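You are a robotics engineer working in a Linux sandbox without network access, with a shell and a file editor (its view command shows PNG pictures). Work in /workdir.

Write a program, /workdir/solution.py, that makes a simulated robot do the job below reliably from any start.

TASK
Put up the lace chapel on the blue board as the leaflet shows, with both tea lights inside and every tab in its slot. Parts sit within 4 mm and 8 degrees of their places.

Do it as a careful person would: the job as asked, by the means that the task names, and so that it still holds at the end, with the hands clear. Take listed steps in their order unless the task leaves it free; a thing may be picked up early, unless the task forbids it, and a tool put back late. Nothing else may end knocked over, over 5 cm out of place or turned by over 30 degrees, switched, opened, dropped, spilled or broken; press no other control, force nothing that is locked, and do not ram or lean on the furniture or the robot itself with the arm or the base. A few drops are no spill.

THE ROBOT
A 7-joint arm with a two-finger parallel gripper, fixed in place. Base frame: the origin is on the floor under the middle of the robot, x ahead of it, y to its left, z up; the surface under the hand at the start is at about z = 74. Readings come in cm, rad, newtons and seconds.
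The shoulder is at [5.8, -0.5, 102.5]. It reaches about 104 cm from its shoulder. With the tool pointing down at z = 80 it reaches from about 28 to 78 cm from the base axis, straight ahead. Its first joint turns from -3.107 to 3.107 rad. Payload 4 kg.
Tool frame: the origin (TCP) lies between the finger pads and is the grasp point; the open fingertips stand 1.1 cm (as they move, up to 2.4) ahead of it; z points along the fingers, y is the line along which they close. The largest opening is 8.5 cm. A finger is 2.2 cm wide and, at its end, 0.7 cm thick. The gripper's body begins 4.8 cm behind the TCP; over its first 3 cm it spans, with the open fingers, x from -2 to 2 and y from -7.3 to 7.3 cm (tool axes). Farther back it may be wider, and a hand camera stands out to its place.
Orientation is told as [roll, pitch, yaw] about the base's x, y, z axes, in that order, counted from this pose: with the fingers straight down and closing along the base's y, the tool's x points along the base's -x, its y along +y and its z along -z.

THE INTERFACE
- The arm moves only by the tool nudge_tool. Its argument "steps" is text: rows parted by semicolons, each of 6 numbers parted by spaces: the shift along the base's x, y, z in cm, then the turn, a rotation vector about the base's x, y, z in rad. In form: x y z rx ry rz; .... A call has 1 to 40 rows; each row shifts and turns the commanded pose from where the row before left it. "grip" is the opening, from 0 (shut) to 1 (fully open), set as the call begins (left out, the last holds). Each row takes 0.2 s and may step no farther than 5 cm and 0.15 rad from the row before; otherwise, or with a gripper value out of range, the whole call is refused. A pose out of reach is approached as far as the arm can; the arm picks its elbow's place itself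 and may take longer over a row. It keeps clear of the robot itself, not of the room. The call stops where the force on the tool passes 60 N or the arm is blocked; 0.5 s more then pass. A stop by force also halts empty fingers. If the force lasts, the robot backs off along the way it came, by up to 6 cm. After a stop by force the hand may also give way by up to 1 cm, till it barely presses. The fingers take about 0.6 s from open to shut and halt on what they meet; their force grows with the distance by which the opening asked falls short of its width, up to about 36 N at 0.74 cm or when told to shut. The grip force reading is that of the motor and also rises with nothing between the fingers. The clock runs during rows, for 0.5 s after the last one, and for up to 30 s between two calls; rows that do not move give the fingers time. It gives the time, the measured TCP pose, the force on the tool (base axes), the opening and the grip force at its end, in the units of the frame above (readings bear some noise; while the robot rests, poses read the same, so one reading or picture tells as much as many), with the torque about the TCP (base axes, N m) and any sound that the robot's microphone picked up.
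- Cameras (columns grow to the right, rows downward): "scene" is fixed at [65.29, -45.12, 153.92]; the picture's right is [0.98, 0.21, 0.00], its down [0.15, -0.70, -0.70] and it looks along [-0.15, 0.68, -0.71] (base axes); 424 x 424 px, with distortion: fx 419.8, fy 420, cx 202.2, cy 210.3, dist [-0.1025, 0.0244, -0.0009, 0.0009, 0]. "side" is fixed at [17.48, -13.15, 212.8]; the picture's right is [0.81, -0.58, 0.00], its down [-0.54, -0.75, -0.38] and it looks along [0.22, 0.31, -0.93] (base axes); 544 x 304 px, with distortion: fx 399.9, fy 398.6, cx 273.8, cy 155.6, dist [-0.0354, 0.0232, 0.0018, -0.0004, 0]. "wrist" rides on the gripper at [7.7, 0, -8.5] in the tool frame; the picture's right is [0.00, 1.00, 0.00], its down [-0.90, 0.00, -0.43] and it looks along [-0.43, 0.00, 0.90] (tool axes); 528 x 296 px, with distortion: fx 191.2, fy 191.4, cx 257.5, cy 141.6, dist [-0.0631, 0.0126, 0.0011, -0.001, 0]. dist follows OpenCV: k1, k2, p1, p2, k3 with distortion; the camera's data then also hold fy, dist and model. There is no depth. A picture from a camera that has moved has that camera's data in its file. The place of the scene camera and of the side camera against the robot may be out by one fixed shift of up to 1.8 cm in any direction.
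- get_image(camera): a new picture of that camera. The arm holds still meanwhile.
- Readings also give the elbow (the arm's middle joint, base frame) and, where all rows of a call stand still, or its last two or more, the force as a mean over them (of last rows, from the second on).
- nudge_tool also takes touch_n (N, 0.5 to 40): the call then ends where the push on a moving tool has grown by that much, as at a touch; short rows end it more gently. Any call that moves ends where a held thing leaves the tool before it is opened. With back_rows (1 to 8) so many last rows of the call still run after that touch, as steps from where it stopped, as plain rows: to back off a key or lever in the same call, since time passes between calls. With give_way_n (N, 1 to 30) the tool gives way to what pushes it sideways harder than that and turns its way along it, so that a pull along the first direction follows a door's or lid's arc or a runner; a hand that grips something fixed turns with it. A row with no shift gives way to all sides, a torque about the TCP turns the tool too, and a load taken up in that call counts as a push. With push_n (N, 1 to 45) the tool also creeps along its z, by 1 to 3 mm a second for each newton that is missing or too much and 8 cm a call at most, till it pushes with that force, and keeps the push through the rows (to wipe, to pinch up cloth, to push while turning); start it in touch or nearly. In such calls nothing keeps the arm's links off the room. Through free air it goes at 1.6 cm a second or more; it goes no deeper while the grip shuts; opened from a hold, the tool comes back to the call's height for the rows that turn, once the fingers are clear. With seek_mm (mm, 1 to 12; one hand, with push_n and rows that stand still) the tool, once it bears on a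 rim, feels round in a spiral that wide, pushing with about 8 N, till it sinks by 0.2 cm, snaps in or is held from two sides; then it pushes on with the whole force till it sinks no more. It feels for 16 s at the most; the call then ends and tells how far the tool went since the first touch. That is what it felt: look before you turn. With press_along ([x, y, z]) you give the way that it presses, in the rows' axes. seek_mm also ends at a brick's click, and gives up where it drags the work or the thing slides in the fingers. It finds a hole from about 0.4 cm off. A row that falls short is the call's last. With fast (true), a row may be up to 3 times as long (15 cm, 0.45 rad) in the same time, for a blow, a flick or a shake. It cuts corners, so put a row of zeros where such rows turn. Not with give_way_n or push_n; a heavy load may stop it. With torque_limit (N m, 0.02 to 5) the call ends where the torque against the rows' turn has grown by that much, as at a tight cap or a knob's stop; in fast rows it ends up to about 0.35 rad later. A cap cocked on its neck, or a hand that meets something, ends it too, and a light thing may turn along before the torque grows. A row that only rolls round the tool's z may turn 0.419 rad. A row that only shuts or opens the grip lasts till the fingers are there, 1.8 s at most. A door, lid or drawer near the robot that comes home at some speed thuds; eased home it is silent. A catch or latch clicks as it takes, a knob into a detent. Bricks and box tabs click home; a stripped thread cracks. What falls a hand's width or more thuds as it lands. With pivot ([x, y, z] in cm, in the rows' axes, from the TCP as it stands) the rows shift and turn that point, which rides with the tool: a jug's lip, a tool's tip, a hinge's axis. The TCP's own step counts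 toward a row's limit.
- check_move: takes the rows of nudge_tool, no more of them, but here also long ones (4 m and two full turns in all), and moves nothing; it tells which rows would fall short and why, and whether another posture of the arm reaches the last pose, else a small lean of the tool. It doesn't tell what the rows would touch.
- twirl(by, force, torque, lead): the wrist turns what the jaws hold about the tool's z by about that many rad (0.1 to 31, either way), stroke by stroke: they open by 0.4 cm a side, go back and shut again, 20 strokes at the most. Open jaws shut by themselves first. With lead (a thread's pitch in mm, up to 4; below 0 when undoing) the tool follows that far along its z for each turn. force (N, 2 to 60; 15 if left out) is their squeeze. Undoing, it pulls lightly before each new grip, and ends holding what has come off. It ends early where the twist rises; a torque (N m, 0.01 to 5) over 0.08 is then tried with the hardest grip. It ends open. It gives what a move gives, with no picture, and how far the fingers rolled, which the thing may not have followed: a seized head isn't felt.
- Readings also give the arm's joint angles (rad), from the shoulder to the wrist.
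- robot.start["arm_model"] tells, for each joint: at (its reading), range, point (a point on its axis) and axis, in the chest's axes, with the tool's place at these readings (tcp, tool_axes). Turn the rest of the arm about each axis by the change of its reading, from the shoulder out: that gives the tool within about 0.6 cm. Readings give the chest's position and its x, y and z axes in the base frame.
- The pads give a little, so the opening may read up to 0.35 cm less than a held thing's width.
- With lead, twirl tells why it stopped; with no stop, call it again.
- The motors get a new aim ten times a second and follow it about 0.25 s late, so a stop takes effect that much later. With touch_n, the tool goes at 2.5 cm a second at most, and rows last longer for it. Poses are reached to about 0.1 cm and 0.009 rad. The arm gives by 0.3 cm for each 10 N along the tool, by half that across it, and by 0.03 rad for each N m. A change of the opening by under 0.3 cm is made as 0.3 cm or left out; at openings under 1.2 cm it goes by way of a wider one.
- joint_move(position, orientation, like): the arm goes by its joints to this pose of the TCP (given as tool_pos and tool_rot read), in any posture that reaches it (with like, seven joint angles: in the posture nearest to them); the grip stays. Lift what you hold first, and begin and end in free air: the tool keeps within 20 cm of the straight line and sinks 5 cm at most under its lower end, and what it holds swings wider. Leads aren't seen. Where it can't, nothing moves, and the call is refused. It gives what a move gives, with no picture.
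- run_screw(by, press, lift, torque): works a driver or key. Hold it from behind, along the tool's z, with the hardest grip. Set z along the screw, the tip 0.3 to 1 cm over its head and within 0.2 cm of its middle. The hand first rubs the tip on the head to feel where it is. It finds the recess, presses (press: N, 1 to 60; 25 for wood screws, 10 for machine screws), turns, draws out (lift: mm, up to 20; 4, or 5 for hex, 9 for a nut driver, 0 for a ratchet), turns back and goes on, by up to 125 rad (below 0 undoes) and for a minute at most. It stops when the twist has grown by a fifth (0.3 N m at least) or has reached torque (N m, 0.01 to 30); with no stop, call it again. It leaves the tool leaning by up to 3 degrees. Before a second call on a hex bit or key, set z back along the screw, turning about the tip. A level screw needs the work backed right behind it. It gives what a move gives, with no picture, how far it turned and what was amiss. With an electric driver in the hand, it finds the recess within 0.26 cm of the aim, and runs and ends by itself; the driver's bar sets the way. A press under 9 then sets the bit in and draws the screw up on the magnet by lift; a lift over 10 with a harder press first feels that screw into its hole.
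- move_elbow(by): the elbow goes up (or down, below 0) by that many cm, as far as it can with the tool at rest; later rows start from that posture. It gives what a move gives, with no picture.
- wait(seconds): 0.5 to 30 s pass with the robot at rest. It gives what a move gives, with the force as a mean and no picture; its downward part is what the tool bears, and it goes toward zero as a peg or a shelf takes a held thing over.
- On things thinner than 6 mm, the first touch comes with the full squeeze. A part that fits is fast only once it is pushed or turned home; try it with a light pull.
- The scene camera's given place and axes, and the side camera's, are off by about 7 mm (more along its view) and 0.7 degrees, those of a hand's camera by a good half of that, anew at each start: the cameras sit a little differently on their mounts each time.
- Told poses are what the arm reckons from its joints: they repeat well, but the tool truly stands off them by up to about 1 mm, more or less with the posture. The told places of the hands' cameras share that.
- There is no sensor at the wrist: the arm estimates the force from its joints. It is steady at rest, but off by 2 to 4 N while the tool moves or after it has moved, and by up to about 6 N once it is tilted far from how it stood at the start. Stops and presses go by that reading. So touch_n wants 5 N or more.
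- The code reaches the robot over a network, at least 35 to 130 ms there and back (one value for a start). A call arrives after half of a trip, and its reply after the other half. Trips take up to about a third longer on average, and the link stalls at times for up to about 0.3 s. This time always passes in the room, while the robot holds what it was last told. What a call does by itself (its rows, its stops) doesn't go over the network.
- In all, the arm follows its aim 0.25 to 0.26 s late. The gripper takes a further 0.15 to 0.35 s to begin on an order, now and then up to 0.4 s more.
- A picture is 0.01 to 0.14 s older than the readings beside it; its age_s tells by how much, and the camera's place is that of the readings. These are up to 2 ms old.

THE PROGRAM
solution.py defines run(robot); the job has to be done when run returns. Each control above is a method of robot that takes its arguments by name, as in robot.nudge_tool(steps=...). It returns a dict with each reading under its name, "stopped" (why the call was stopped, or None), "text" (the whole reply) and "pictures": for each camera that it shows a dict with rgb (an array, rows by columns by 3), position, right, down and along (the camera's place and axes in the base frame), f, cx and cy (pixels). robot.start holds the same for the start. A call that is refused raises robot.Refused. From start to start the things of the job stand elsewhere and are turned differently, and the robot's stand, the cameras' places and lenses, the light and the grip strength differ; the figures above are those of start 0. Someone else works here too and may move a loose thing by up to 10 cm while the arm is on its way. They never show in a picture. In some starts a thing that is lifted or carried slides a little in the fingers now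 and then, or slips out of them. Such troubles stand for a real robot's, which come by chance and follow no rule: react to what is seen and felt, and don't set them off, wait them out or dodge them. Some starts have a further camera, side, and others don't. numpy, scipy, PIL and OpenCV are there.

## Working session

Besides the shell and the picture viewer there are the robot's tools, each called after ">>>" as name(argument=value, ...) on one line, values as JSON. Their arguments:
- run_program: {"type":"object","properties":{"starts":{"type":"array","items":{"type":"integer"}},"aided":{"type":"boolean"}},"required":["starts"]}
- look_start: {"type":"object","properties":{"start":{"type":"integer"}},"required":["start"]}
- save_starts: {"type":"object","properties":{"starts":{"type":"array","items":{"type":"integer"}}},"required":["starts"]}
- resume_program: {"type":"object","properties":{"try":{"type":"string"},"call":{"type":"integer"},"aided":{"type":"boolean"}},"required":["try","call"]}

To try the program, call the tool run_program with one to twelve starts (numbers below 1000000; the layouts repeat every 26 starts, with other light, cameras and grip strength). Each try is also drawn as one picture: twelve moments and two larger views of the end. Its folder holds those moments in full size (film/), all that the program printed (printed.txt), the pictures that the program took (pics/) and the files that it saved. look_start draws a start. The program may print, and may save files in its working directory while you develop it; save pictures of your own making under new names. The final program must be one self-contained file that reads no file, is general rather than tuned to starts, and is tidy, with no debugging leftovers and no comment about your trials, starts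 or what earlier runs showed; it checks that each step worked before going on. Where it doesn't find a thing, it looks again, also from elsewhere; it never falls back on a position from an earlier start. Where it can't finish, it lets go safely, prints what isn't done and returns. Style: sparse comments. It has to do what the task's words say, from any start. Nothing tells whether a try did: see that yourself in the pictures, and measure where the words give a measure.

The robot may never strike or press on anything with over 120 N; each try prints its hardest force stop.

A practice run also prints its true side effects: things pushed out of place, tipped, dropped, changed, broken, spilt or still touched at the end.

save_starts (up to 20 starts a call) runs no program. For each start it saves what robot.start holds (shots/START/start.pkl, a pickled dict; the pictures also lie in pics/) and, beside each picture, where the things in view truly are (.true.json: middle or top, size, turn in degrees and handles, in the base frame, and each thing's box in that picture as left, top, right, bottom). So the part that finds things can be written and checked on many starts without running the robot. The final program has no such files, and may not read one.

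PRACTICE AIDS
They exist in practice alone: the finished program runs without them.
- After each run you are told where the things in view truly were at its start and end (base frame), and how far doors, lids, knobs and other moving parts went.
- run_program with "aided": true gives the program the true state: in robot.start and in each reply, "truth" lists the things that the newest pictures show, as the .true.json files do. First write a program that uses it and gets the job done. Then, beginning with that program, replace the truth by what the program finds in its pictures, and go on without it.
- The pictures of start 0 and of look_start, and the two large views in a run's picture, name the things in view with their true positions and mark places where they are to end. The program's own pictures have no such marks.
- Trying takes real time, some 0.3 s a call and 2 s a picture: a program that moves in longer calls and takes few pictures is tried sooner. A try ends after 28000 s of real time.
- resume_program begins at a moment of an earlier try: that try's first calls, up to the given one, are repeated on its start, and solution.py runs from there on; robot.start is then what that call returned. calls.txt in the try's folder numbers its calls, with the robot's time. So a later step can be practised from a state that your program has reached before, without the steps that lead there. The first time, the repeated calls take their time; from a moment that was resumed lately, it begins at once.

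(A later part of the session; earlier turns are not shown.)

```bash
cd /workdir && grep -E "FORCED|FOUND|RESCUE|TROUBLE|GAVE|CHECK|SET|gripped|TRY.* 0 0 " runs/018_start13/log.txt | sed -E "s/\(('[a-z ]+'), \[\[([^]]*)\], \[([^]]*)\], \[([^]]*)\].*/\1 \2 | \3 | \4/" | cut -c1-170 | head -150
```

```text
  56  120.2 gripped 3.48 [-0.039 -0.007  0.027 -0.003  0.    -0.   ] [-0.1  1.3  3.3] q [-0.997  1.239 -0.218  0.625  0.211  1.229  0.08 ]
  59  123.7 FORCED tea light [ 48.4 -57.9  77.5]
  60  125.1 TROUBLE forced [ 48.36 -57.8  -45.01] 80.49
  81  168.1 FOUND 2.36 'tea light' 0.977, 0.215, -0.001, 48.614 | -0.215, 0.976, 0.011, -58.143 | 0.003, -0.011, 1.0, 73.944
  88  190.8 gripped 3.48 [ 0.003 -0.003  0.01   0.    -0.001  0.001] [-0.9  0.5  6.1] q [-0.958  0.876  0.314  1.489 -0.33   0.829  0.152]
 100  206.2 SET tea light left 0.03
 104  210.5 CHECK tea light [-0.05  0.02  0.  ] [0. 0. 0.]
 111  221.7 gripped 3.48 [ 0.005 -0.027  0.056 -0.001 -0.003  0.001] [0.1 1.1 5.7] q [-0.857  1.161  0.241  0.796 -0.244  1.072  0.044]
 123  237.9 SET tea light left -0.00
 127  242.3 CHECK tea light [ 0.05 -0.02  0.  ] [ 0.  0. -0.]
 135  254.9 gripped 0.24 [-0.001  0.026  0.076  0.002 -0.004  0.   ] [0.9 2.2 4.7] q [-0.342  0.901  0.407  1.187 -0.356  1.121 -0.84 ]
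 137  259.1 FORCED gable [ 54.9 -25.3  90.9]
 138  260.7 TROUBLE forced [ 54.85 -25.28 -91.82] 99.94
 157  292.8 FOUND 1.70 'gable' 0.07, 0.31, 0.948, 55.821 | 0.998, -0.011, -0.07, -25.16 | -0.011, 0.951, -0.31, 77.259
 157  292.8 RESCUE cost 35.2 = pick 11.8 (own 11.8) put 0.6 then 22.7 width 6.6 at [ 0.  -1.8  3.7] dir [0.   0.97 0.26] to table
 163  326.1 TROUBLE stopped in row 3: the held thing left the tool [ 59.91 -25.59  -3.7 ] 78.95
 181  366.3 FOUND 1.58 'gable' -0.151, -0.298, 0.942, 56.133 | -0.987, 0.002, -0.158, -24.387 | 0.046, -0.954, -0.295, 77.096
 181  366.3 RESCUE cost 35.4 = pick 11.5 (own 11.4) put 1.2 then 22.7 width 6.6 at [ 0.  -1.8  6.2] dir [0.   0.87 0.5 ] to table
 187  398.5 gripped 6.6 [ 0.01   0.016  0.005  0.001 -0.004 -0.002] [-1.6  0.9  3.3] q [-0.239  0.897  0.344  1.473 -0.504  0.621  0.665]
 188  400.1 TROUBLE stopped in row 5: the held thing left the tool [ 62.54 -25.34  -8.28] 79.57
 209  434.6 FOUND 1.63 'gable' 0.154, 0.296, 0.943, 56.129 | 0.988, -0.021, -0.155, -24.411 | -0.027, 0.955, -0.296, 77.142
 209  434.6 RESCUE cost 35.5 = pick 12.5 (own 11.2) put 0.2 then 22.8 width 6.6 at [ 0.  -1.8  5.2] dir [0.   0.97 0.26] to table
 216  472.6 gripped 6.6 [-0.04   0.013  0.023  0.001  0.003  0.001] [-2.1  1.   2.8] q [-0.25   1.016  0.351  1.145 -0.297  1.061 -2.698]
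 228  492.9 SET table left 0.12
 250  532.0 FOUND 1.73 'gable' -0.005, -0.01, -1.0, 45.224 | -1.0, -0.004, 0.005, -46.083 | -0.004, 1.0, -0.01, 74.224
 250  532.0 RESCUE cost 14.8 = pick 13.6 (own 11.4) put 1.2 then 0.0 width 6.6 at [-0.  -1.8  6.6] dir [ 0.    0.71 -0.71] to board
 256  565.0 gripped 6.6 [-0.022 -0.089  0.107 -0.001 -0.002 -0.002] [-0.9  2.9  3.4] q [-1.616  1.021 -0.422  1.756 -1.051  0.487  2.37 ]
 273  586.0 TRY gable 0 0 left 0.18
 292  614.8 FOUND 1.46 'gable' 0.14, 0.99, -0.003, 37.396 | -0.99, 0.14, -0.003, -14.501 | -0.002, 0.004, 1.0, 74.669
 292  614.8 CHECK gable [ 0.02 -0.03  0.07] [-0.2 -0.1 -0.3]
 301  647.1 gripped 0.24 [-0.026  0.03  -0.004  0.002 -0.002 -0.004] [0.4 1.7 3.5] q [-0.483  0.81   0.157  1.335 -0.138  1.005 -0.941]
 304  651.8 FORCED gable [ 54.1 -30.1  84.6]
 305  653.3 TROUBLE forced [ 54.01 -30.09 -92.11] 93.51
 325  685.8 FOUND 1.26 'gable' -0.008, 0.821, -0.571, 54.279 | -1.0, -0.02, -0.014, -29.996 | -0.023, 0.571, 0.821, 75.748
 325  685.8 CHECK gable [ 0.5  -0.12  1.33] [-34.8  -1.7   1. ]
 325  685.8 RESCUE cost 3.2 = pick 3.0 (own 1.0) put 0.2 then 0.0 width 0.25 at [-0.   0.   9.7] dir [ 0.  0. -1.] to board
 330  721.0 gripped 0.24 [-0.016  0.015 -0.083 -0.     0.001  0.001] [-1.   2.8  1.2] q [-0.827  0.618  0.084  2.025 -1.41   0.522  0.578]
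 342  735.1 TRY gable 0 0 left 1.18
 360  749.5 TRY gable 0 0 left 0.05
 379  778.7 FOUND 1.42 'gable' 0.145, 0.989, 0.004, 48.235 | -0.989, 0.145, 0.001, -12.926 | 0.0, -0.004, 1.0, 74.643
 379  778.7 CHECK gable [-0.01 -0.03  0.04] [-0.2 -0.  -0. ]
 386  806.8 gripped 0.24 [-0.003 -0.004 -0.044  0.004 -0.002  0.   ] [ 0.2 -0.4  2. ] q [-0.433  0.817  0.295  1.501 -0.286  0.867 -0.777]
 389  811.5 FORCED long wall [ 50.5 -30.2  85. ]
 390  812.9 TROUBLE forced [ 50.51 -30.26 -91.82] 90.1
 409  843.7 FOUND 1.32 'long wall' -0.035, 0.812, -0.582, 50.55 | -0.999, -0.028, 0.021, -30.315 | 0.0, 0.582, 0.813, 75.605
 409  843.7 CHECK long wall [ 0.06 -0.15  1.01] [-35.6   0.1  -0.1]
 409  843.7 RESCUE cost 61.5 = pick 61.5 (own 4.3) put 0.0 then 0.0 width 0.25 at [-1.6  0.   7.2] dir [ 0.13  0.   -0.99] to board
 416  887.2 gripped 1.03 [-0.003 -0.119  0.541 -0.    -0.012  0.001] [-2.7  2.4 13.7] q [-0.485  0.717  0.278  1.607 -0.305  0.888 -0.705]
 418  891.0 TROUBLE the fingers did not get the long wall [ 46.64 -28.82 -91.99] 84.95
 434  910.9 FOUND 1.26 'long wall' 0.036, -0.999, -0.038, 46.597 | 0.999, 0.036, 0.003, -30.294 | -0.001, -0.038, 0.999, 74.607
 434  910.9 CHECK long wall [-0.01 -0.06  0.01] [-2.2  0.1  0. ]
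 450  948.6 FOUND 1.21 'long wall' -0.039, 0.808, -0.587, 50.493 | -0.999, -0.026, 0.031, -30.376 | 0.01, 0.588, 0.809, 75.607
 450  948.6 CHECK long wall [ 0.04 -0.19  1.01] [-36.    0.6  -0. ]
 450  948.6 RESCUE cost 62.2 = pick 62.1 (own 4.9) put 0.1 then 0.0 width 0.25 at [-3.   0.   7.2] dir [ 0.  0. -1.] to board
 457  990.8 gripped 1.2 [ 0.208 -0.026  0.266 -0.003 -0.019 -0.002] [2.1 1.5 7.8] q [-0.424  0.723  0.358  1.627 -0.332  0.838 -0.688]
 459  994.5 TROUBLE the fingers did not get the long wall [ 46.5  -30.23 -92.22] 85.05
 475 1014.9 FOUND 1.33 'long wall' -0.035, 0.999, -0.032, 46.474 | -0.999, -0.035, 0.002, -30.272 | 0.001, 0.032, 0.999, 74.626
 475 1014.9 CHECK long wall [-0.01 -0.01  0.03] [-1.8  0.  -0. ]
 491 1051.8 FOUND 1.18 'long wall' -0.032, 0.829, -0.558, 50.311 | -0.999, -0.023, 0.022, -30.376 | 0.006, 0.558, 0.83, 75.579
 491 1051.8 CHECK long wall [ 0.05 -0.05  0.98] [-33.9   0.2   0.3]
 491 1051.8 RESCUE cost 62.2 = pick 62.0 (own 4.9) put 0.1 then 0.0 width 0.25 at [3.  0.  7.2] dir [ 0.  0. -1.] to board
 497 1088.6 gripped 1.36 [ 0.09  -0.005  0.548  0.001 -0.    -0.002] [-2.2  1.6  3.2] q [-0.508  0.801  0.377  1.494 -0.508  1.133 -0.529]
 499 1090.8 TROUBLE the fingers did not get the long wall [ 46.43 -27.52 -91.59] 85.04
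 499 1090.8 GAVE UP the fingers did not get the long wall
 507 1109.0 gripped 0.24 [-0.04  -0.009 -0.004  0.    -0.    -0.001] [-0.2  1.   2.6] q [-0.003  0.796 -0.286  1.309  0.232  1.068  1.23 ]
 510 1112.9 FORCED tall wall [62.   8.4 84.3]
 511 1114.5 TROUBLE forced [62.    8.38 88.5 ] 95.81
 530 1147.3 FOUND 1.14 'tall wall' -0.032, 0.999, 0.027, 62.002 | -0.233, -0.033, 0.972, 9.407 | 0.972, 0.024, 0.234, 78.064
 546 1192.3 FOUND 1.19 'tall wall' -0.03, 0.999, 0.024, 62.012 | -0.242, -0.031, 0.97, 9.399 | 0.97, 0.023, 0.243, 77.978
 546 1192.3 RESCUE cost 4.8 = pick 3.2 (own 2.2) put 1.6 then 0.0 width 0.25 at [ 0.7  0.  11. ] dir [-0.61  0.   -0.79] to board
 551 1233.1 gripped 0.24 [-0.06  -0.03  -0.011 -0.003  0.002 -0.002] [3.7 2.3 3.2] q [0.618 1.215 0.038 0.738 0.504 1.606 0.841]
 570 1257.4 TRY tall wall 0 0 left 0.02
 589 1291.2 FOUND 1.54 'tall wall' 0.141, 0.99, -0.028, 56.183 | -0.99, 0.141, -0.006, -11.659 | -0.002, 0.028, 1.0, 74.62
 589 1291.2 CHECK tall wall [-0.09  0.02  0.02] [ 1.6  0.1 -0.2]
 597 1318.6 gripped 0.24 [-0.015 -0.021  0.016 -0.    -0.003  0.005] [0.9 1.  2.4] q [ 0.077  0.702 -0.143  1.475  0.112  0.97   1.302]
 614 1340.6 TRY tall wall 0 0 left -0.00
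 617 1345.2 CHECK tall wall [0. 0. 0.] [ 0.  0. -0.]
 624 1357.1 gripped 0.24 [-0.033  0.024 -0.044 -0.002  0.     0.004] [0.6 1.3 3.1] q [ 0.07   0.635 -0.169  1.616  0.129  0.902  1.264]
 626 1362.0 FORCED tall wall [49.5 -2.6 92.6]
 627 1363.5 TROUBLE forced [49.56 -2.53 88.9 ] 104.02
 646 1394.4 FOUND 1.82 'tall wall' -0.021, 0.009, 1.0, 50.155 | -0.999, -0.043, -0.021, -2.555 | 0.042, -0.999, 0.01, 75.905
 663 1443.8 FOUND 1.82 'tall wall' -0.02, 0.006, 1.0, 50.164 | -0.999, -0.04, -0.02, -2.557 | 0.04, -0.999, 0.006, 75.914
 663 1443.8 RESCUE cost 39.7 = pick 11.7 (own 11.7) put 0.3 then 27.7 width 5.0 at [-0.  -1.9  8.2] dir [ 0.  1. -0.] to table
 669 1487.7 gripped 0.0 [ 0.218 -0.079  0.602 -0.    -0.007  0.   ] [-0.4  2.2 11.8] q [-0.019  0.803  0.059  1.559 -0.061  0.775  0.086]
 671 1491.5 TROUBLE the fingers did not get the tall wall [58.34 -2.76 -1.12] 82.79
 689 1524.5 FOUND 1.82 'tall wall' 0.006, -0.009, 1.0, 50.142 | 1.0, 0.013, -0.006, -2.571 | -0.013, 1.0, 0.009, 75.877
 689 1524.5 RESCUE cost 39.6 = pick 11.6 (own 11.0) put 0.3 then 27.7 width 5.0 at [-0.  -2.1  6.1] dir [ 0.    0.97 -0.26] to table
 694 1560.1 gripped 4.99 [ 0.007 -0.026  0.098 -0.    -0.002  0.   ] [-0.4  1.   4.3] q [ 0.     0.929  0.091  1.319 -0.063  1.157  0.093]
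 706 1580.5 SET table left -0.01
 728 1620.8 FOUND 1.64 'tall wall' 0.706, -0.006, -0.708, 44.501 | -0.708, 0.005, -0.706, -41.375 | 0.008, 1.0, -0.0, 74.184
 728 1620.8 RESCUE cost 19.7 = pick 14.5 (own 13.1) put 3.2 then 2.0 width 5.0 at [-0.  -2.1 12.5] dir [ 0.    0.71 -0.71] to narrow rack
 733 1659.0 gripped 4.99 [-0.005 -0.01   0.094  0.    -0.    -0.001] [-0.7  1.5  4.7] q [-1.389  1.285 -0.082  0.834 -0.565  1.51  -0.831]
 746 1682.2 TRY tall wall 0 0 left 1.16
 765 1697.2 TRY tall wall 0 0 left 1.20
 861 1792.1 FOUND 1.51 'tall wall' -0.018, 0.999, -0.033, 58.203 | -1.0, -0.018, 0.004, 8.739 | 0.003, 0.034, 0.999, 74.662
 861 1792.1 CHECK tall wall [ 0.03 -0.03  0.06] [-1.9  0.2  0.2]
 870 1821.6 gripped 0.24 [-0.001  0.029  0.026 -0.004  0.002  0.001] [-0.4  0.7  3.3] q [-0.119  0.614 -0.476  1.737  0.356  0.88   1.035]
 873 1825.8 FORCED tall wall [50.5  8.6 85.9]
 874 1827.4 TROUBLE forced [50.54  8.65 88.79] 97.45
 894 1859.6 FOUND 1.58 'tall wall' 0.015, 1.0, -0.004, 50.564 | 1.0, -0.015, -0.004, 8.892 | -0.004, -0.004, -1.0, 87.73
 894 1859.6 RESCUE cost 229.7 = pick 12.2 (own 11.7) put 171.1 then 46.4 width 5.0 at [ 0.  -1.8  3.6] dir [0.   0.5  0.87] to table
 901 1895.2 gripped 0.24 [-0.078 -0.072 -0.034 -0.001 -0.002  0.001] [-0.1  1.9  2.5] q [-0.077  0.74  -0.419  1.47   0.335  1.002  1.126]
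 913 1912.8 TRY tall wall 0 0 left 0.96
 936 1931.2 TRY tall wall 0 0 left 0.02
 939 1935.5 CHECK tall wall [0. 0. 0.] [ 0.  0. -0.]
 956 1962.5 FOUND 1.45 'tall wall' -0.017, -1.0, -0.003, 50.521 | -1.0, 0.017, 0.003, 8.863 | -0.003, 0.003, -1.0, 87.563
 956 1962.5 RESCUE cost 227.6 = pick 11.6 (own 11.0) put 171.1 then 45.0 width 5.0 at [ 0.  -1.8  5.3] dir [0.   0.5  0.87] to table
 956 1962.5 TROUBLE the hand cannot get at the tall wall [ 35.65   1.4  103.05] 92.9
 974 2015.2 FOUND 1.47 'tall wall' -0.01, -1.0, -0.006, 50.51 | -1.0, 0.01, -0.001, 8.871 | 0.001, 0.006, -1.0, 87.627
 974 2015.2 RESCUE cost 227.6 = pick 11.6 (own 11.0) put 171.1 then 45.0 width 5.0 at [ 0.  -1.8  5.3] dir [0.   0.5  0.87] to table
 974 2015.2 TROUBLE the hand cannot get at the tall wall [ 35.57   1.54 102.77] 92.73
 993 2072.6 FOUND 1.51 'tall wall' -0.014, -1.0, -0.004, 50.509 | -1.0, 0.014, -0.002, 8.894 | 0.002, 0.004, -1.0, 87.686
 993 2072.6 RESCUE cost 227.6 = pick 11.6 (own 11.0) put 171.1 then 45.0 width 5.0 at [ 0.  -1.8  5.3] dir [0.   0.5  0.87] to table
 993 2072.6 TROUBLE the hand cannot get at the tall wall [ 35.57   1.44 102.99] 92.78
1010 2122.4 FOUND 1.50 'tall wall' -0.015, -1.0, -0.004, 50.52 | -1.0, 0.015, -0.001, 8.883 | 0.001, 0.004, -1.0, 87.699
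1010 2122.4 RESCUE cost 227.6 = pick 11.6 (own 11.0) put 171.1 then 45.0 width 5.0 at [ 0.  -1.8  5.3] dir [0.   0.5  0.87] to table
1010 2122.4 TROUBLE the hand cannot get at the tall wall [ 35.64   1.57 102.99] 92.79
1010 2122.4 GAVE UP the hand cannot get at the tall wall
1017 2160.5 gripped 0.24 [-0.022  0.027 -0.034  0.    -0.002  0.002] [0.2 1.  4.1] q [ 0.421  0.822 -0.051  1.391  0.047  0.929 -0.728]
1020 2166.5 FORCED roof [50.5  4.  94.6]
1021 2168.1 TROUBLE forced [ 50.45   3.98 -14.01] 102.01
1041 2197.5 FOUND 1.65 'roof' 1.0, 0.012, 0.011, 49.274 | 0.015, -0.377, -0.926, 2.27 | -0.007, 0.926, -0.377, 78.583
1041 2197.5 RESCUE cost 1000.0 = pick 1000.0 (own 0.0) put 0.0 then 0.0 width 0.25 at [-0.   0.   7.5] dir [ 0.  0. -1.] to board
1050 2226.0 gripped 1.48 [ 0.005 -0.003 -0.038  0.005  0.003 -0.   ] [1.1 1.7 3.2] q [ 0.517  0.6   -0.353  1.854  0.284  0.738 -0.086]
1054 2231.3 FORCED spire [37.1 29.7 86.7]
1055 2232.9 TROUBLE forced [37.05 29.68 53.78] 95.96
1074 2263.8 FOUND 1.69 'roof' 1.0, 0.004, 0.017, 49.252 | 0.017, -0.397, -0.918, 2.216 | 0.003, 0.918, -0.397, 78.522
1074 2263.8 RESCUE cost 1000.0 = pick 1000.0 (own 0.0) put 0.0 then 0.0 width 0.25 at [-0.   0.   7.5] dir [ 0.  0. -1.] to board
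1093 2311.8 FOUND 1.80 'spire' -0.058, 0.998, -0.002, 37.075 | -0.998, -0.058, -0.018, 29.724 | -0.018, 0.001, 1.0, 73.961
1109 2346.5 FOUND 1.66 'roof' -1.0, -0.008, 0.017, 49.244 | -0.019, 0.404, -0.915, 2.201 | 0.001, -0.915, -0.404, 78.502
1109 2346.5 RESCUE cost 1000.0 = pick 1000.0 (own 0.0) put 0.0 then 0.0 width 0.25 at [-0.   0.   7.5] dir [ 0.  0. -1.] to board
1116 2373.2 gripped 1.48 [-0.021 -0.042 -0.008 -0.002  0.001 -0.003] [1.9 1.8 3.9] q [ 0.548  0.59  -0.309  1.857  0.255  0.733 -0.077]
1128 2388.0 SET spire left 0.13
1132 2392.4 CHECK spire [ 0.04 -0.03  0.  ] [0. 0. 1.]
1148 2416.1 FOUND 1.63 'roof' -1.0, -0.006, 0.019, 49.242 | -0.02, 0.386, -0.922, 2.246 | -0.002, -0.922, -0.386, 78.595
1148 2416.1 RESCUE cost 1000.2 = pick 1000.1 (own 0.1) put 0.1 then 0.0 width 0.25 at [0.1 0.  7.5] dir [-0.06  0.   -1.  ] to board
1148 2416.1 TROUBLE the hand cannot get at the roof [35.74 -7.79 91.48] 92.03
1164 2456.9 FOUND 1.69 'roof' -1.0, -0.003, 0.019, 49.243 | -0.019, 0.383, -0.924, 2.279 | -0.005, -0.924, -0.383, 78.65
1164 2456.9 RESCUE cost 1000.2 = pick 1000.1 (own 0.1) put 0.1 then 0.0 width 0.25 at [0.1 0.  7.5] dir [-0.06  0.   -1.  ] to board
1164 2456.9 TROUBLE the hand cannot get at the roof [35.72 -7.73 91.31] 91.97
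1181 2497.3 FOUND 1.68 'roof' -1.0, -0.007, 0.016, 49.265 | -0.018, 0.388, -0.922, 2.264 | 0.001, -0.922, -0.388, 78.645
1181 2497.3 RESCUE cost 1000.2 = pick 1000.1 (own 0.1) put 0.1 then 0.0 width 0.25 at [0.1 0.  7.5] dir [-0.06  0.   -1.  ] to board
1181 2497.3 TROUBLE the hand cannot get at the roof [35.79 -7.64 91.59] 92.01
1198 2535.4 FOUND 1.67 'roof' -1.0, -0.003, 0.019, 49.246 | -0.019, 0.388, -0.921, 2.272 | -0.004, -0.922, -0.388, 78.555
1198 2535.4 RESCUE cost 1000.2 = pick 1000.1 (own 0.1) put 0.1 then 0.0 width 0.25 at [0.1 0.  7.5] dir [-0.06  0.   -1.  ] to board
1198 2535.4 TROUBLE the hand cannot get at the roof [35.8  -7.7  91.42] 92.0
1216 2579.0 FOUND 1.67 'roof' 1.0, 0.008, 0.015, 49.248 | 0.017, -0.382, -0.924, 2.277 | -0.002, 0.924, -0.382, 78.596
1216 2579.0 RESCUE cost 1000.2 = pick 1000.1 (own 0.1) put 0.1 then 0.0 width 0.25 at [0.1 0.  7.5] dir [-0.06  0.   -1.  ] to board
1216 2579.0 TROUBLE the hand cannot get at the roof [35.76 -7.64 91.42] 92.02
1233 2620.7 FOUND 1.67 'roof' 1.0, 0.009, 0.012, 49.284 | 0.015, -0.384, -0.923, 2.267 | -0.004, 0.923, -0.384, 78.652
```

```bash
cd /workdir && awk '$1>=244' runs/018_start5/log.txt | grep -v "   fit" | cut -c1-200 | head -90
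```

```text
 244  372.1 TROUBLE forced [ 35.12  47.48 133.71] 96.61
 247  376.1 go over z 99.7 room 4.0 strain -8.5
 249  379.6 go over z 93.6 room 4.0 strain -2.6
 251  382.5 go over z 92.0 room 3.4 strain -2.6
 253  386.6 go over z 94.4 room 4.0 strain -3.4
 255  390.1 go over z 92.0 room 4.0 strain -3.4
 257  394.2 !! {'out of reach, approached as far as the arm can': 'row 1'}
 258  394.2 go over z 94.0 room 2.7 strain -6.9
 260  401.2 go over z 93.6 room 4.0 strain -2.2
 262  407.6 go over z 92.0 room 4.0 strain -2.1
 264  412.8 !! {'out of reach, approached as far as the arm can': 'row 1'}
 265  412.8 FOUND 0.93 ('tall wall', [[-0.689, -0.691, -0.219, 35.049], [0.725, -0.655, -0.214, 47.332], [0.004, -0.306, 0.952, 75.514], [0.0, 0.0, 0.0, 1.0]])
 278  452.7 go over z 101.7 room 4.0 strain -9.8
 280  465.3 go over z 95.7 room 4.0 strain -0.8
 281  474.2 !! {'out of reach, approached as far as the arm can': "row 21 (row 21: the arm would meet the robot's body; short by 0.6 cm and 0.07 rad)"}
 281  474.2 go over z 93.6 room 4.0 strain -1.2
 282  476.0 !! {'out of reach, approached as far as the arm can': "row 6 (row 6: the arm would meet the robot's body; short by 0.8 cm and 0.087 rad)"}
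 282  476.0 go over z 93.7 room 4.0 strain -1.4
 283  477.0 !! {'out of reach, approached as far as the arm can': "row 2 (row 2: the arm would meet the robot's body; short by 2.9 cm and 0.052 rad)"}
 283  477.0 go over z 99.3 room 4.0 strain -2.7
 284  478.5 !! {'out of reach, approached as far as the arm can': "row 4 (row 4: the arm would meet the robot's body; short by 0.7 cm and 0.07 rad)"}
 284  478.5 go over z 95.7 room 4.0 strain -4.2
 286  485.5 !! {'out of reach, approached as far as the arm can': 'row 1'}
 287  485.5 go over z 98.3 room 4.0 strain -5.3
 289  488.6 go over z 93.7 room 4.0 strain -12.1
 291  491.0 FOUND 0.36 ('tall wall', [[0.896, -0.105, -0.431, 4.496], [-0.441, -0.103, -0.892, 11.757], [0.049, 0.989, -0.139, 95.851], [0.0, 0.0, 0.0, 1.0]])
 304  523.9 go over z 109.1 room 4.0 strain -9.4
 305  541.6 !! {'out of reach, approached as far as the arm can': "row 34 (row 34: the arm would meet the robot's body; short by 1.0 cm and 0.035 rad)"}
 305  541.6 go over z 101.1 room 4.0 strain -7.4
 306  545.9 !! {'out of reach, approached as far as the arm can': "row 5 (row 5: the arm would meet the robot's body; short by 2.4 cm and 0.07 rad)"}
 306  545.9 go over z 97.8 room 4.0 strain -1.1
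 308  555.6 !! {'out of reach, approached as far as the arm can': "row 16 (row 16: the arm would meet the robot's body; short by 0.4 cm and 0.017 rad)"}
 308  555.6 go over z 103.0 room 4.0 strain -5.7
 310  567.3 !! {'out of reach, approached as far as the arm can': "row 18 (row 18: the arm would meet the robot's body; short by 1.1 cm and 0.035 rad)"}
 310  567.3 go over z 109.3 room 4.0 strain -4.9
 311  568.7 !! {'out of reach, approached as far as the arm can': "row 4 (row 4: the arm would meet the robot's body; short by 0.4 cm and 0.07 rad)"}
 311  568.7 go over z 105.7 room 4.0 strain -7.2
 312  569.9 !! {'out of reach, approached as far as the arm can': "row 3 (row 3: the arm would meet the robot's body; short by 1.5 cm and 0.07 rad)"}
 312  569.9 go over z 100.9 room 4.0 strain -6.9
 314  576.9 !! {'out of reach, approached as far as the arm can': 'row 1'}
 315  576.9 go over z 99.7 room 4.0 strain -1.1
 316  583.9 !! {'out of reach, approached as far as the arm can': "row 18 (row 18: the arm would meet the robot's body; short by 1.7 cm and 0.052 rad)"}
 316  583.9 FOUND 0.79 ('tall wall', [[-0.611, 0.651, 0.451, -7.501], [0.14, 0.649, -0.748, 31.647], [-0.779, -0.394, -0.488, 87.469], [0.0, 0.0, 0.0, 1.0]])
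 329  611.2 go over z 100.5 room 4.0 strain -9.6
 331  625.3 go over z 92.4 room 4.0 strain -1.5
 332  627.5 !! {'out of reach, approached as far as the arm can': "row 7 (row 7: the arm would meet the robot's body; short by 1.2 cm and 0.035 rad)"}
 332  627.5 go over z 98.1 room 4.0 strain -7.5
 334  629.9 !! {'out of reach, approached as far as the arm can': 'row 1'}
 335  629.9 go over z 94.5 room 4.0 strain -4.0
 337  632.5 go over z 97.1 room 4.0 strain -5.1
 339  637.1 !! {'out of reach, approached as far as the arm can': 'row 1'}
 340  637.1 go over z 92.5 room 4.0 strain -12.4
 342  640.8 !! {'out of reach, approached as far as the arm can': 'row 1'}
 343  640.8 go over z 92.0 room 4.0 strain -10.6
 345  644.5 !! {'out of reach, approached as far as the arm can': 'row 1'}
 346  644.5 go over z 98.1 room 4.0 strain -6.4
 348  648.1 FOUND 0.43 ('tall wall', [[0.619, 0.688, -0.378, -0.827], [0.441, 0.094, 0.893, 2.041], [0.65, -0.719, -0.246, 100.3], [0.0, 0.0, 0.0, 1.0]])
 361  685.6 TROUBLE the tall wall is not to be found [ 54.99 -28.4  -30.11] 117.2
 361  685.6 go over z 99.7 room 4.0 strain -13.7
 363  702.1 !! {'out of reach, approached as far as the arm can': 'row 1'}
 364  702.1 go over z 93.6 room 4.0 strain -2.6
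 366  705.3 go over z 92.0 room 3.4 strain -2.6
 368  709.3 go over z 94.4 room 4.0 strain -3.4
 370  712.8 go over z 92.0 room 4.0 strain -3.4
 372  716.5 !! {'out of reach, approached as far as the arm can': 'row 1'}
 373  716.5 go over z 94.0 room 2.7 strain -6.9
 375  722.5 go over z 93.6 room 4.0 strain -2.2
 377  729.0 go over z 92.0 room 4.0 strain -2.2
 379  734.5 !! {'out of reach, approached as far as the arm can': 'row 1'}
 380  734.5 FOUND 0.94 ('tall wall', [[0.689, 0.689, -0.225, 35.107], [-0.725, 0.657, -0.208, 47.282], [0.004, 0.307, 0.952, 75.474], [0.0, 0.0, 0.0, 1.0]])
 393  775.4 go over z 98.5 room 4.0 strain -7.0
 395  788.6 go over z 92.0 room 4.0 strain -7.0
 397  793.0 !! {'out of reach, approached as far as the arm can': 'row 1'}
 398  793.0 go over z 96.1 room 4.0 strain -6.5
 399  796.2 !! {'out of reach, approached as far as the arm can': "row 8 (row 8: the arm would meet the robot's body; short by 1.7 cm and 0.07 rad)"}
 399  796.2 go over z 92.4 room 4.0 strain -0.8
 401  800.2 !! {'out of reach, approached as far as the arm can': 'row 1'}
 402  800.2 go over z 98.7 room 4.0 strain -2.2
 404  805.8 !! {'out of reach, approached as far as the arm can': 'row 1'}
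 405  805.8 go over z 92.0 room 4.0 strain -11.9
 407  808.2 go over z 92.0 room 4.0 strain -13.3
 409  812.1 !! {'out of reach, approached as far as the arm can': 'row 1'}
 410  812.1 go over z 96.1 room 4.0 strain -4.4
 412  815.5 FOUND 0.67 ('tall wall', [[-0.004, 0.697, 0.717, -8.056], [-0.101, 0.713, -0.694, 46.65], [-0.995, -0.075, 0.068, 80.215], [0.0, 0.0, 0.0, 1.0]])
 425  852.4 go over z 111.6 room 4.0 strain -7.3
 426  868.1 !! {'out of reach, approached as far as the arm can': "row 33 (row 33: the arm would meet the robot's body; short by 1.2 cm and 0.052 rad)"}
 426  868.1 go over z 98.7 room 4.0 strain -1.0
 428  884.2 !! {'out of reach, approached as far as the arm can': "row 34 (row 34: the arm would meet the robot's body; short by 0.8 cm and 0.052 rad)"}
 428  884.2 go over z 107.1 room 4.0 strain -3.1
 429  885.1 !! {'out of reach, approached as far as the arm can': "row 1 (row 1: the arm would meet the robot's body; short by 1.6 cm and 0.0 rad)"}
```

```bash
cd /workdir && awk '$1>=1233' runs/018_start13/log.txt | grep -E "FORCED|FOUND|RESCUE|TROUBLE|GAVE|CHECK|SET|gripped|TRY.* 0 0 " | sed -E "s/\(('[a-z ]+'), \[\[([^]]*)\], \[([^]]*)\], \[([^]]*)\].*/\1 \2 | \3 | \4/" | sed -E 's/ q \[.*//' | cut -c1-150 | head -120; cat runs/018_start13/printed.txt | tail -5
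```

```text
1233 2620.7 FOUND 1.67 'roof' 1.0, 0.009, 0.012, 49.284 | 0.015, -0.384, -0.923, 2.267 | -0.004, 0.923, -0.384, 78.652
1233 2620.7 RESCUE cost 1000.2 = pick 1000.1 (own 0.1) put 0.1 then 0.0 width 0.25 at [0.1 0.  7.5] dir [-0.06  0.   -1.  ] to board
1233 2620.7 TROUBLE the hand cannot get at the roof [35.82 -7.7  91.19] 91.96
1233 2620.7 GAVE UP the hand cannot get at the roof
1242 2655.3 gripped 0.24 [-0.045  0.056  0.064 -0.001  0.007  0.003] [3.5 2.  2.2]
1245 2659.3 FORCED fence [46.8  8.7 83.2]
1246 2660.9 TROUBLE forced [ 46.88  11.03 -90.68] 87.48
1267 2695.7 FOUND 1.63 'fence' 0.013, -0.009, -1.0, 47.344 | 1.0, -0.01, 0.013, 8.814 | -0.01, -1.0, 0.009, 75.883
1267 2695.7 CHECK fence [-0.12 -0.68  1.33] [-90.   -0.3   0.3]
1267 2695.7 RESCUE cost 37.9 = pick 14.7 (own 11.2) put 0.2 then 23.0 width 5.8 at [-0.  -1.9  2.3] dir [ 0.    0.97 -0.26] to table
1274 2731.9 gripped 5.8 [-0.044 -0.034  0.083 -0.    -0.005  0.002] [0.5 1.8 6.7]
1285 2748.5 SET table left 0.03
1304 2777.2 FOUND 0.46 'fence' 0.093, -0.298, -0.95, 52.393 | -0.624, 0.726, -0.289, 35.868 | 0.776, 0.62, -0.118, 76.308
1335 2851.8 FOUND 0.48 'fence' 0.462, 0.795, 0.393, 53.022 | 0.745, -0.108, -0.658, -11.495 | -0.481, 0.597, -0.643, 94.274
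1368 2935.1 FOUND 0.71 'fence' -0.999, -0.007, -0.035, 47.771 | -0.021, -0.682, 0.731, 19.93 | -0.029, 0.731, 0.681, 74.15
1399 3012.3 FOUND 0.47 'fence' -0.451, 0.805, -0.385, 54.617 | -0.731, -0.086, 0.677, -14.379 | 0.512, 0.587, 0.628, 91.4
1414 3051.1 TROUBLE the fence is not to be found [ 21.8  -34.06 -64.78] 117.38
1432 3089.2 FOUND 0.99 'fence' 1.0, 0.017, -0.003, 47.969 | 0.003, 0.05, 0.999, 19.846 | 0.018, -0.999, 0.049, 74.048
1432 3089.2 RESCUE cost 14.8 = pick 14.3 (own 11.2) put 0.6 then 0.0 width 5.8 at [0.  1.7 3.8] dir [ 0.   -0.5  -0.87] to board
1439 3123.8 gripped 0.0 [-0.037  0.082  0.37  -0.005 -0.001 -0.001] [1.7 4.4 9.6]
1441 3127.6 TROUBLE the fingers did not get the fence [ 47.81  27.72 -91.42] 78.73
1459 3156.8 FOUND 0.88 'fence' 0.998, 0.021, 0.054, 50.811 | -0.056, 0.567, 0.822, 19.599 | -0.013, -0.823, 0.567, 74.183
1489 3234.0 FOUND 0.49 'fence' 0.407, 0.835, 0.369, 53.07 | 0.854, -0.205, -0.479, -11.326 | -0.324, 0.51, -0.796, 94.407
1522 3318.2 FOUND 0.85 'fence' -0.999, -0.029, 0.027, 50.625 | 0.038, -0.48, 0.877, 19.605 | -0.013, 0.877, 0.48, 74.166
1555 3397.6 FOUND 0.49 'fence' -0.305, 0.886, -0.35, 54.811 | -0.652, 0.073, 0.754, -13.032 | 0.694, 0.458, 0.556, 91.115
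1570 3438.0 TROUBLE the fence is not to be found [ 21.79 -34.1  -64.78] 117.36
1589 3476.5 FOUND 0.85 'fence' -0.998, -0.023, 0.057, 50.763 | 0.06, -0.576, 0.815, 19.6 | 0.014, 0.817, 0.576, 74.155
1618 3555.0 FOUND 0.34 'fence' -0.526, -0.825, 0.206, 53.657 | -0.233, -0.093, -0.968, -9.718 | 0.818, -0.557, -0.143, 92.457
1651 3639.5 FOUND 0.71 'fence' -0.995, 0.019, -0.095, 50.271 | 0.083, 0.668, -0.739, 22.848 | 0.049, -0.744, -0.666, 77.11
1684 3717.5 FOUND 0.42 'fence' -0.55, 0.827, 0.111, 53.727 | -0.614, -0.492, 0.617, -12.526 | 0.565, 0.272, 0.779, 91.824
1699 3756.8 TROUBLE the fence is not to be found [ 21.79 -34.11 -65.01] 117.33
1717 3795.2 FOUND 0.76 'fence' 0.996, -0.006, 0.086, 50.71 | -0.066, 0.584, 0.809, 19.572 | -0.055, -0.812, 0.581, 74.022
1747 3873.5 FOUND 0.43 'fence' -0.368, 0.703, 0.608, 52.219 | 0.072, -0.631, 0.773, -13.789 | 0.927, 0.328, 0.181, 92.165
1780 3957.9 FOUND 0.78 'fence' -0.998, 0.023, 0.057, 50.754 | 0.057, 0.032, 0.998, 19.559 | 0.021, 0.999, -0.034, 74.209
1811 4033.3 FOUND 0.44 'fence' -0.478, -0.815, 0.328, 52.935 | -0.675, 0.102, -0.731, -11.667 | 0.562, -0.571, -0.599, 94.424
1826 4072.1 TROUBLE the fence is not to be found [ 21.79 -34.05 -65.01] 117.39
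1844 4111.7 FOUND 0.70 'fence' 0.99, 0.116, -0.075, 50.785 | -0.025, 0.681, 0.731, 19.578 | 0.135, -0.723, 0.678, 74.099
1873 4188.1 FOUND 0.35 'fence' 0.297, 0.778, 0.553, 52.966 | 0.936, -0.123, -0.329, -11.504 | -0.188, 0.615, -0.765, 94.166
1906 4273.0 FOUND 0.65 'fence' 0.997, 0.031, 0.07, 50.823 | -0.073, 0.665, 0.743, 19.591 | -0.024, -0.746, 0.665, 74.152
1937 4345.6 FOUND 0.41 'fence' 0.551, 0.831, -0.079, 54.554 | 0.047, -0.125, -0.991, -9.9 | -0.833, 0.542, -0.107, 92.815
1952 4382.3 TROUBLE the fence is not to be found [ 21.8  -34.14 -65.01] 117.34
1971 4423.8 FOUND 0.82 'fence' 0.997, -0.006, 0.075, 50.716 | -0.058, 0.575, 0.816, 19.595 | -0.048, -0.818, 0.573, 74.148
2000 4501.2 FOUND 0.40 'fence' -0.272, -0.833, -0.483, 54.71 | 0.082, 0.48, -0.874, -10.064 | 0.959, -0.277, -0.062, 93.126
2033 4586.6 FOUND 0.71 'fence' -0.995, -0.03, 0.096, 50.623 | 0.092, -0.669, 0.738, 19.615 | 0.042, 0.743, 0.668, 74.184
2064 4665.7 FOUND 0.45 'fence' 0.327, -0.792, -0.515, 55.236 | 0.931, 0.178, 0.318, -12.808 | -0.16, -0.584, 0.796, 90.502
2079 4705.9 TROUBLE the fence is not to be found [ 21.73 -34.2  -65.01] 117.42
2079 4705.9 GAVE UP the fence is not to be found
2087 4728.8 gripped 0.24 [ 0.032  0.077 -0.034 -0.002  0.     0.002] [-0.1  1.5  2.9]
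2104 4748.8 TRY fir 0 0 left -0.00
2107 4753.2 CHECK fir [0. 0. 0.] [0. 0. 0.]
2114 4764.6 gripped 0.24 [-0.019 -0.042 -0.003  0.001 -0.    -0.001] [-1.4  2.1  4.3]
2116 4768.6 FORCED fir [ 42.  -20.8  86.3]
2117 4770.1 TROUBLE forced [ 42.03 -21.89 -91.88] 93.97
2138 4802.2 FOUND 1.28 'fir' 0.02, -0.999, -0.03, 42.1 | 0.497, 0.036, -0.867, -20.417 | 0.867, 0.003, 0.498, 75.449
2138 4802.2 RESCUE cost 7.8 = pick 4.5 (own 3.4) put 1.3 then 2.0 width 0.25 at [-1.8  0.   7. ] dir [ 0.71  0.   -0.71] to wide rack
2144 4843.6 gripped 0.24 [-0.036 -0.042 -0.076 -0.001 -0.003  0.005] [-1.8  1.9  3.7]
2147 4852.6 TROUBLE the part left the tool [ 35.15 -31.4  -84.77] 95.9
2166 4880.3 FOUND 1.67 'fir' 0.593, 0.009, -0.805, 37.536 | -0.805, -0.021, -0.593, -29.334 | -0.022, 1.0, -0.005, 75.9
2166 4880.3 CHECK fir [0.63 1.23 1.33] [-86.3 -30.   30. ]
2166 4880.3 RESCUE cost 15.9 = pick 14.2 (own 11.9) put 1.7 then 0.0 width 2.7 at [0.  2.3 7.8] dir [ 0.   -0.71 -0.71] to board
2173 4918.9 gripped 0.0 [-0.042 -0.07   0.065 -0.001  0.001 -0.002] [-2.7  4.2  2.4]
2175 4922.0 TROUBLE the fingers did not get the fir [ 28.35 -36.09  36.3 ] 81.74
2192 4950.1 FOUND 1.71 'fir' 0.432, -0.006, -0.902, 38.308 | -0.902, 0.014, -0.432, -29.653 | 0.015, 1.0, 0.001, 75.908
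2192 4950.1 CHECK fir [0.33 0.45 1.33] [-88.1 -21.6  21.6]
2192 4950.1 RESCUE cost 14.3 = pick 11.5 (own 10.0) put 2.8 then 0.0 width 2.7 at [-0.  -2.   7.3] dir [ 0.    0.87 -0.5 ] to board
2197 4983.4 gripped 2.81 [ 0.004  0.03   0.066 -0.003  0.    -0.003] [-1.6  2.4  3.3]
2208 5001.4 TRY fir 0 0 left 1.24
2227 5016.4 TRY fir 0 0 left 1.20
2488 5229.5 TROUBLE the fir does not go into its slot [32.7  -9.32 98.12] 82.71
2519 5278.5 FOUND 1.70 'fir' 0.458, -0.002, -0.889, 38.572 | -0.889, 0.006, -0.458, -29.919 | 0.006, 1.0, 0.001, 75.877
2519 5278.5 CHECK fir [0.46 0.35 1.33] [-88.1 -21.9  21.9]
2519 5278.5 RESCUE cost 15.9 = pick 11.8 (own 11.2) put 4.1 then 0.0 width 3.74 at [-0.  -2.3  4.3] dir [ 0.    0.87 -0.5 ] to board
2525 5317.5 gripped 0.0 [-0.013 -0.038  0.38  -0.003 -0.001 -0.   ] [-2.8  3.2  9.9]
2527 5321.1 TROUBLE the fingers did not get the fir [  32.5   -33.07 -152.78] 82.58
2543 5349.1 FOUND 1.62 'fir' 0.47, 0.002, -0.882, 39.615 | -0.882, 0.005, -0.47, -30.532 | 0.003, 1.0, 0.004, 75.877
2543 5349.1 CHECK fir [-0.13 -0.74  1.33] [-87.9 -22.5  22.5]
2543 5349.1 RESCUE cost 15.9 = pick 14.2 (own 11.9) put 1.7 then 0.0 width 2.7 at [-0.  -2.3  7.8] dir [ 0.    0.71 -0.71] to board
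2550 5388.3 gripped 0.0 [-0.046  0.018  0.075 -0.001 -0.    -0.006] [-2.5  3.2  5.4]
2552 5391.2 TROUBLE the fingers did not get the fir [ 29.57 -35.84  28.28] 81.79
2568 5419.6 FOUND 1.62 'fir' -0.665, -0.001, -0.747, 40.672 | 0.747, -0.001, -0.665, -27.635 | -0.0, -1.0, 0.001, 75.882
2568 5419.6 RESCUE cost 15.9 = pick 14.2 (own 11.9) put 1.7 then 0.0 width 2.7 at [-0.  -2.3  7.8] dir [ 0.    0.71 -0.71] to board
2574 5456.7 gripped 0.0 [-0.012 -0.15   0.315 -0.     0.    -0.003] [-5.   1.9  6.6]
2576 5460.7 TROUBLE the fingers did not get the fir [ 32.16 -35.23  41.52] 81.77
2594 5493.6 FOUND 1.68 'fir' 0.699, -0.004, -0.715, 41.632 | -0.715, 0.005, -0.699, -26.734 | 0.006, 1.0, 0.001, 75.881
2594 5493.6 RESCUE cost 15.9 = pick 14.2 (own 11.9) put 1.7 then 0.0 width 2.7 at [-0.  -2.3  7.8] dir [ 0.    0.71 -0.71] to board
2599 5530.1 gripped 0.0 [ 0.011  0.033  0.075  0.003  0.    -0.002] [-2.9  1.7  2.9]
2601 5533.5 TROUBLE the fingers did not get the fir [ 33.51 -34.68  44.09] 81.72
2601 5533.5 GAVE UP the fingers did not get the fir
```

```bash
cd /workdir && cat lib.py | head -80; cat dd.py pv.py t5.py ed.py; ls runs | tail -20
```

```text
import glob,time,pickle,json,sys
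exec(compile(''.join(open(f).read() for f in sorted(glob.glob('/workdir/src/[0-8]*.py'))),'solution_src','exec'))
from dev import sheet,truth,start,loadpic
np.set_printoptions(precision=3,suppress=True,linewidth=200)
def xyt(T): return np.r_[T[:2,3],np.degrees(np.arctan2(T[1,0],T[0,0]))].round(2)
def overlay(view,items,k=2):
    im=cv2.resize(np.ascontiguousarray(view.lens['rgb']),None,fx=k,fy=k,interpolation=cv2.INTER_CUBIC)
    for kind,T in items:
        L=[rectangle(*PLATES[kind],DECK),np.array([[0,0,DECK],[5,0,DECK]])] if kind in PLATES else [on_leaflet(rectangle(20.5,14.85,0)),rectangle(20.5,12.5,0)+11.1*Y] if kind=='leaflet' else [circle(1.8,1.8)] if kind=='tea light' else [outline(kind)] if kind in PANELS else pieces(kind)
        for l in L:
            uv=(view.project(carry(T,dotted(l,1)[0]))+.5)*k-.5
            cv2.polylines(im,[np.rint(uv*8).astype(np.int32)],True,(0,255,0),1,cv2.LINE_AA,3)
    c=cv2.findContours(cv2.resize(view.hidden.astype(np.uint8),None,fx=k,fy=k),cv2.RETR_LIST,cv2.CHAIN_APPROX_NONE)[0]; cv2.drawContours(im,c,-1,(255,0,255),1)
    return im
from pv import picfile
def P(r): return shift(r['tool_pos']) @ turn(Rotation.from_euler('xyz', r['tool_rot']).as_rotvec()) @ DOWN
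def getview(run,n,mount=None):
    d='runs/'+run; calls=pickle.load(open(d+'/calls.pkl','rb'))
    op=[o['grip_width'] for m,_,_,o in calls if m<=n and 'grip_width' in o][-1]
    if mount is None:
        l=[l for l in open(d+'/log.txt') if ' mount ' in l][-1]; mount=moved(np.eye(4),np.array(l.split('[')[1].split(']')[0].split(),float))
    return View(loadpic(picfile(d,n)[0]),op,mount)
def orthov(view,o,u,v,ur,vr,res):
    a,b=np.meshgrid(np.arange(ur[0],ur[1],1/res),np.arange(vr[1],vr[0],-1/res))
    uv=view.project(np.array(o)+a[...,None]*np.array(u)+b[...,None]*np.array(v)).astype(np.float32)
    from dev import grid
    return grid(cv2.remap(view.lens['rgb'],uv[...,0],uv[...,1],cv2.INTER_CUBIC),ur,vr,res)
def imagecalls(run): return [int(l.split()[0]) for l in open(f'runs/{run}/calls.txt') if 'get_image' in l]
def showmarks(view,kind,T,slots=(),reach=.25,k=4,half=60):
    im=cv2.resize(np.ascontiguousarray(view.lens['rgb']),None,fx=k,fy=k,interpolation=cv2.INTER_CUBIC)
    if kind in('roof','spire'):
        for b in pieces(kind):
            cv2.polylines(im,[cv2.convexHull(np.rint(((view.project(carry(T,b))+.5)*k-.5)*8).astype(np.int32))],True,(255,255,0),1,cv2.LINE_AA,3)
    for m in find_marks(view,kind,T,reach,slots):
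        for p,e in zip((view.project(carry(T,m.points))+.5)*k-.5,m.misfit(T)): cv2.circle(im,tuple(np.rint(p).astype(int)),2,(0,255,0) if abs(e)<.15 else (0,0,255),-1)
    c=np.rint(view.project(carry(T,[0,0,2.]))*k).astype(int); im=np.pad(im,((half*k,)*2,(half*k,)*2,(0,0)))
    return im[c[1]:c[1]+2*half*k,c[0]:c[0]+2*half*k]
from lib import *
class Case: pass
def cases(pat):
    out=[]
    for d in sorted(glob.glob('runs/'+pat)):
        L=open(d+'/log.txt').read().split('\n'); st=pickle.load(open(d+'/states.pkl','rb')); ic=imagecalls(d[5:]); c=None
        for l in L:
            if l[12:16]=='DROP':
                c=Case(); c.run=d[5:]; c.n=int(l[:4]); c.kind,T=eval(l[17:]); c.T=np.array(T); c.state=st[c.n]
            if l[12:15]=='END' and c: c.ns=[n for n in ic if c.n<n<=int(l[:4])]; out.append(c); c=None
    return out
def load(c):
    j=Job.__new__(Job); j.arm=Arm.__new__(Arm); j.held=None; restore(j,c.state); c.job=j; c.views=[getview(c.run,n,j.arm.mount) for n in c.ns]; return c
def crop(v,p,half=60,k=1.5,im=None):
    im=v.lens['rgb'] if im is None else im
    q=np.clip(np.rint(v.project(np.array(p,float))).astype(int),0,[527,295]); im=np.pad(im,((half,)*2,(half,)*2)+((0,0),)*(im.ndim-2))
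    return cv2.resize(im[q[1]:q[1]+2*half,q[0]:q[0]+2*half],None,fx=k,fy=k,interpolation=cv2.INTER_CUBIC)
if __name__=='__main__':
    ims=[];lab=[]
    for i,c in enumerate(cases(sys.argv[1])):
        load(c); print(i,c.run,c.kind,c.T[:3,3],len(c.ns)); ims.append(crop(c.views[2],np.r_[c.T[:2,3],78],65,1.6)); lab.append(i)
    sheet(ims,6,'v/a.png',1,lab)
def over(v,kind,T,half=65,k=2):
    im=cv2.resize(np.ascontiguousarray(v.lens['rgb']),None,fx=k,fy=k,interpolation=cv2.INTER_CUBIC)
    L=[v.project(carry(T,outline(kind)))] if kind in PANELS else [cv2.convexHull(v.project(carry(T,b)).astype(np.float32))[:,0] for b in pieces(kind)]+[v.project(carry(T,[[0,0,HEIGHT[kind]-1.2],[0,0,HEIGHT[kind]]]))]
    for l in L: cv2.polylines(im,[np.rint(((l+.5)*k-.5)*8).astype(np.int32)],True,(255,0,255),1,cv2.LINE_AA,3)
    q=np.clip(np.rint(v.project(carry(T,cloud(kind).mean(0)))*k).astype(int),0,[527*k,295*k]).astype(int); h=int(half*k); im=np.pad(im,((h,h),(h,h),(0,0)))
    return im[q[1]:q[1]+2*h,q[0]:q[0]+2*h]
def truthof(c,T):
    if c.kind not in PANELS: return ''
    calls=pickle.load(open(f'runs/{c.run}/calls.pkl','rb')); key=c.kind.split()[0]
    ts=[t for n,a,k,o in calls if n in c.ns for t in o.get('truth',[]) if key in t['name']]
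    if not ts: return ''
    p=carry(T,[0,0,HEIGHT[c.kind]/2]); t=min(ts,key=lambda t:norm(p-t['centre'])); z=carry(T,hull(c.kind))[:,2]
    return 'err %s tilt %.0f/%s z %s'%((p-t['centre']).round(2),np.degrees(np.arccos(T[2,2])),t['tilt'],(np.array([z.min(),z.max()])-t['foot_top_z']).round(2))
import sys,glob,pickle
from dev import *
def picfile(d,n):
    calls=[l.split() for l in open(d+'/calls.txt')]
    imgs=[int(c[0]) for c in calls if c[-1]=='get_image']
    files=sorted([f for f in glob.glob(d+'/pics/*.png') if '/000_' not in f],key=lambda f:int(f.split('/')[-1].split('_')[0]))
    return dict(zip(imgs,files)).get(n),len(imgs),len(files)
if __name__=='__main__':
    d='runs/'+sys.argv[1]; ns=list(map(int,sys.argv[2].split(','))); k=float(sys.argv[3]) if len(sys.argv)>3 else 1
    print(picfile(d,ns[0]))
    sheet([loadpic(picfile(d,n)[0])['rgb'] for n in ns],int(3/k+.5) if k<2 else 1,'v/a.png',k,ns)
from dd import *
import lib
C=cases(sys.argv[1]); ims=[];lab=[]; log=[]; lib.trace=lambda *a: log.append(a); prev={}
for i in eval(sys.argv[2]):
    c=load(C[i]); t0=time.time(); log.clear(); j=c.job; j.things+=prev.setdefault(c.run,[])
    for t in j.things:
        if t.kind in PLATES:
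            for v in c.views: v.hide([b for o in j.things if o.kind in HEIGHT for b in o.bodies])
            t.local=refine(c.views,t.kind,t.pose,j.empty_slots(t),prior=.3).pose
    s,T=find_fallen(c.views,c.kind,j.things,c.T[:3,3],hints=[raised(q.pose,h) for t in j.things for q in j.empty_slots(t) if q.kind==c.kind for h in (0,.9)])
    alt=max([float(l[0][7:]) for l in log if norm(l[4]-T[:3,2])>.4]+[0])
    prev[c.run].append(Thing(c.kind,T))
    neg=find_fallen(c.views,c.kind,j.things+prev[c.run][-1:],c.T[:3,3])[0]
    print(i,c.kind,'%.0fs %.2f alt %.2f neg %.2f'%(time.time()-t0,s,alt,neg),truthof(c,T) or (T[2,3].round(2),T[:3,2].round(2)),flush=True)
    if c.kind not in('roof','spire'): ims+=[over(c.views[k],c.kind,T,55,1.4) for k in (1,3)]; lab+=[i,'']
sheet(ims,8,sys.argv[3] if len(sys.argv)>3 else 'v/a.png',1,lab)
import glob
def rep(old,new,count=1):
    hits=[f for f in sorted(glob.glob('/workdir/src/*.py')) if old in open(f).read()]
    assert len(hits)==1,(hits,old)
    s=open(hits[0]).read(); assert count==0 or s.count(old)==count,(s.count(old),old)
    open(hits[0],'w').write(s.replace(old,new))
def between(a,b,new):
    hits=[f for f in sorted(glob.glob('/workdir/src/*.py')) if a in open(f).read()]
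    assert len(hits)==1,(hits,a)
    s=open(hits[0]).read(); i=s.index(a); j=s.index(b,i+1) if b else len(s)
    open(hits[0],'w').write(s[:i]+new+s[j:])
015_start0
015_start1
015_start13
015_start16
015_start5
015_start6
015_start8
015_start9
016_start1
016_start13
016_start16
016_start6
016_start8
016_start9
017_start10
017_start11
017_start12
017_start14
018_start13
018_start5
```

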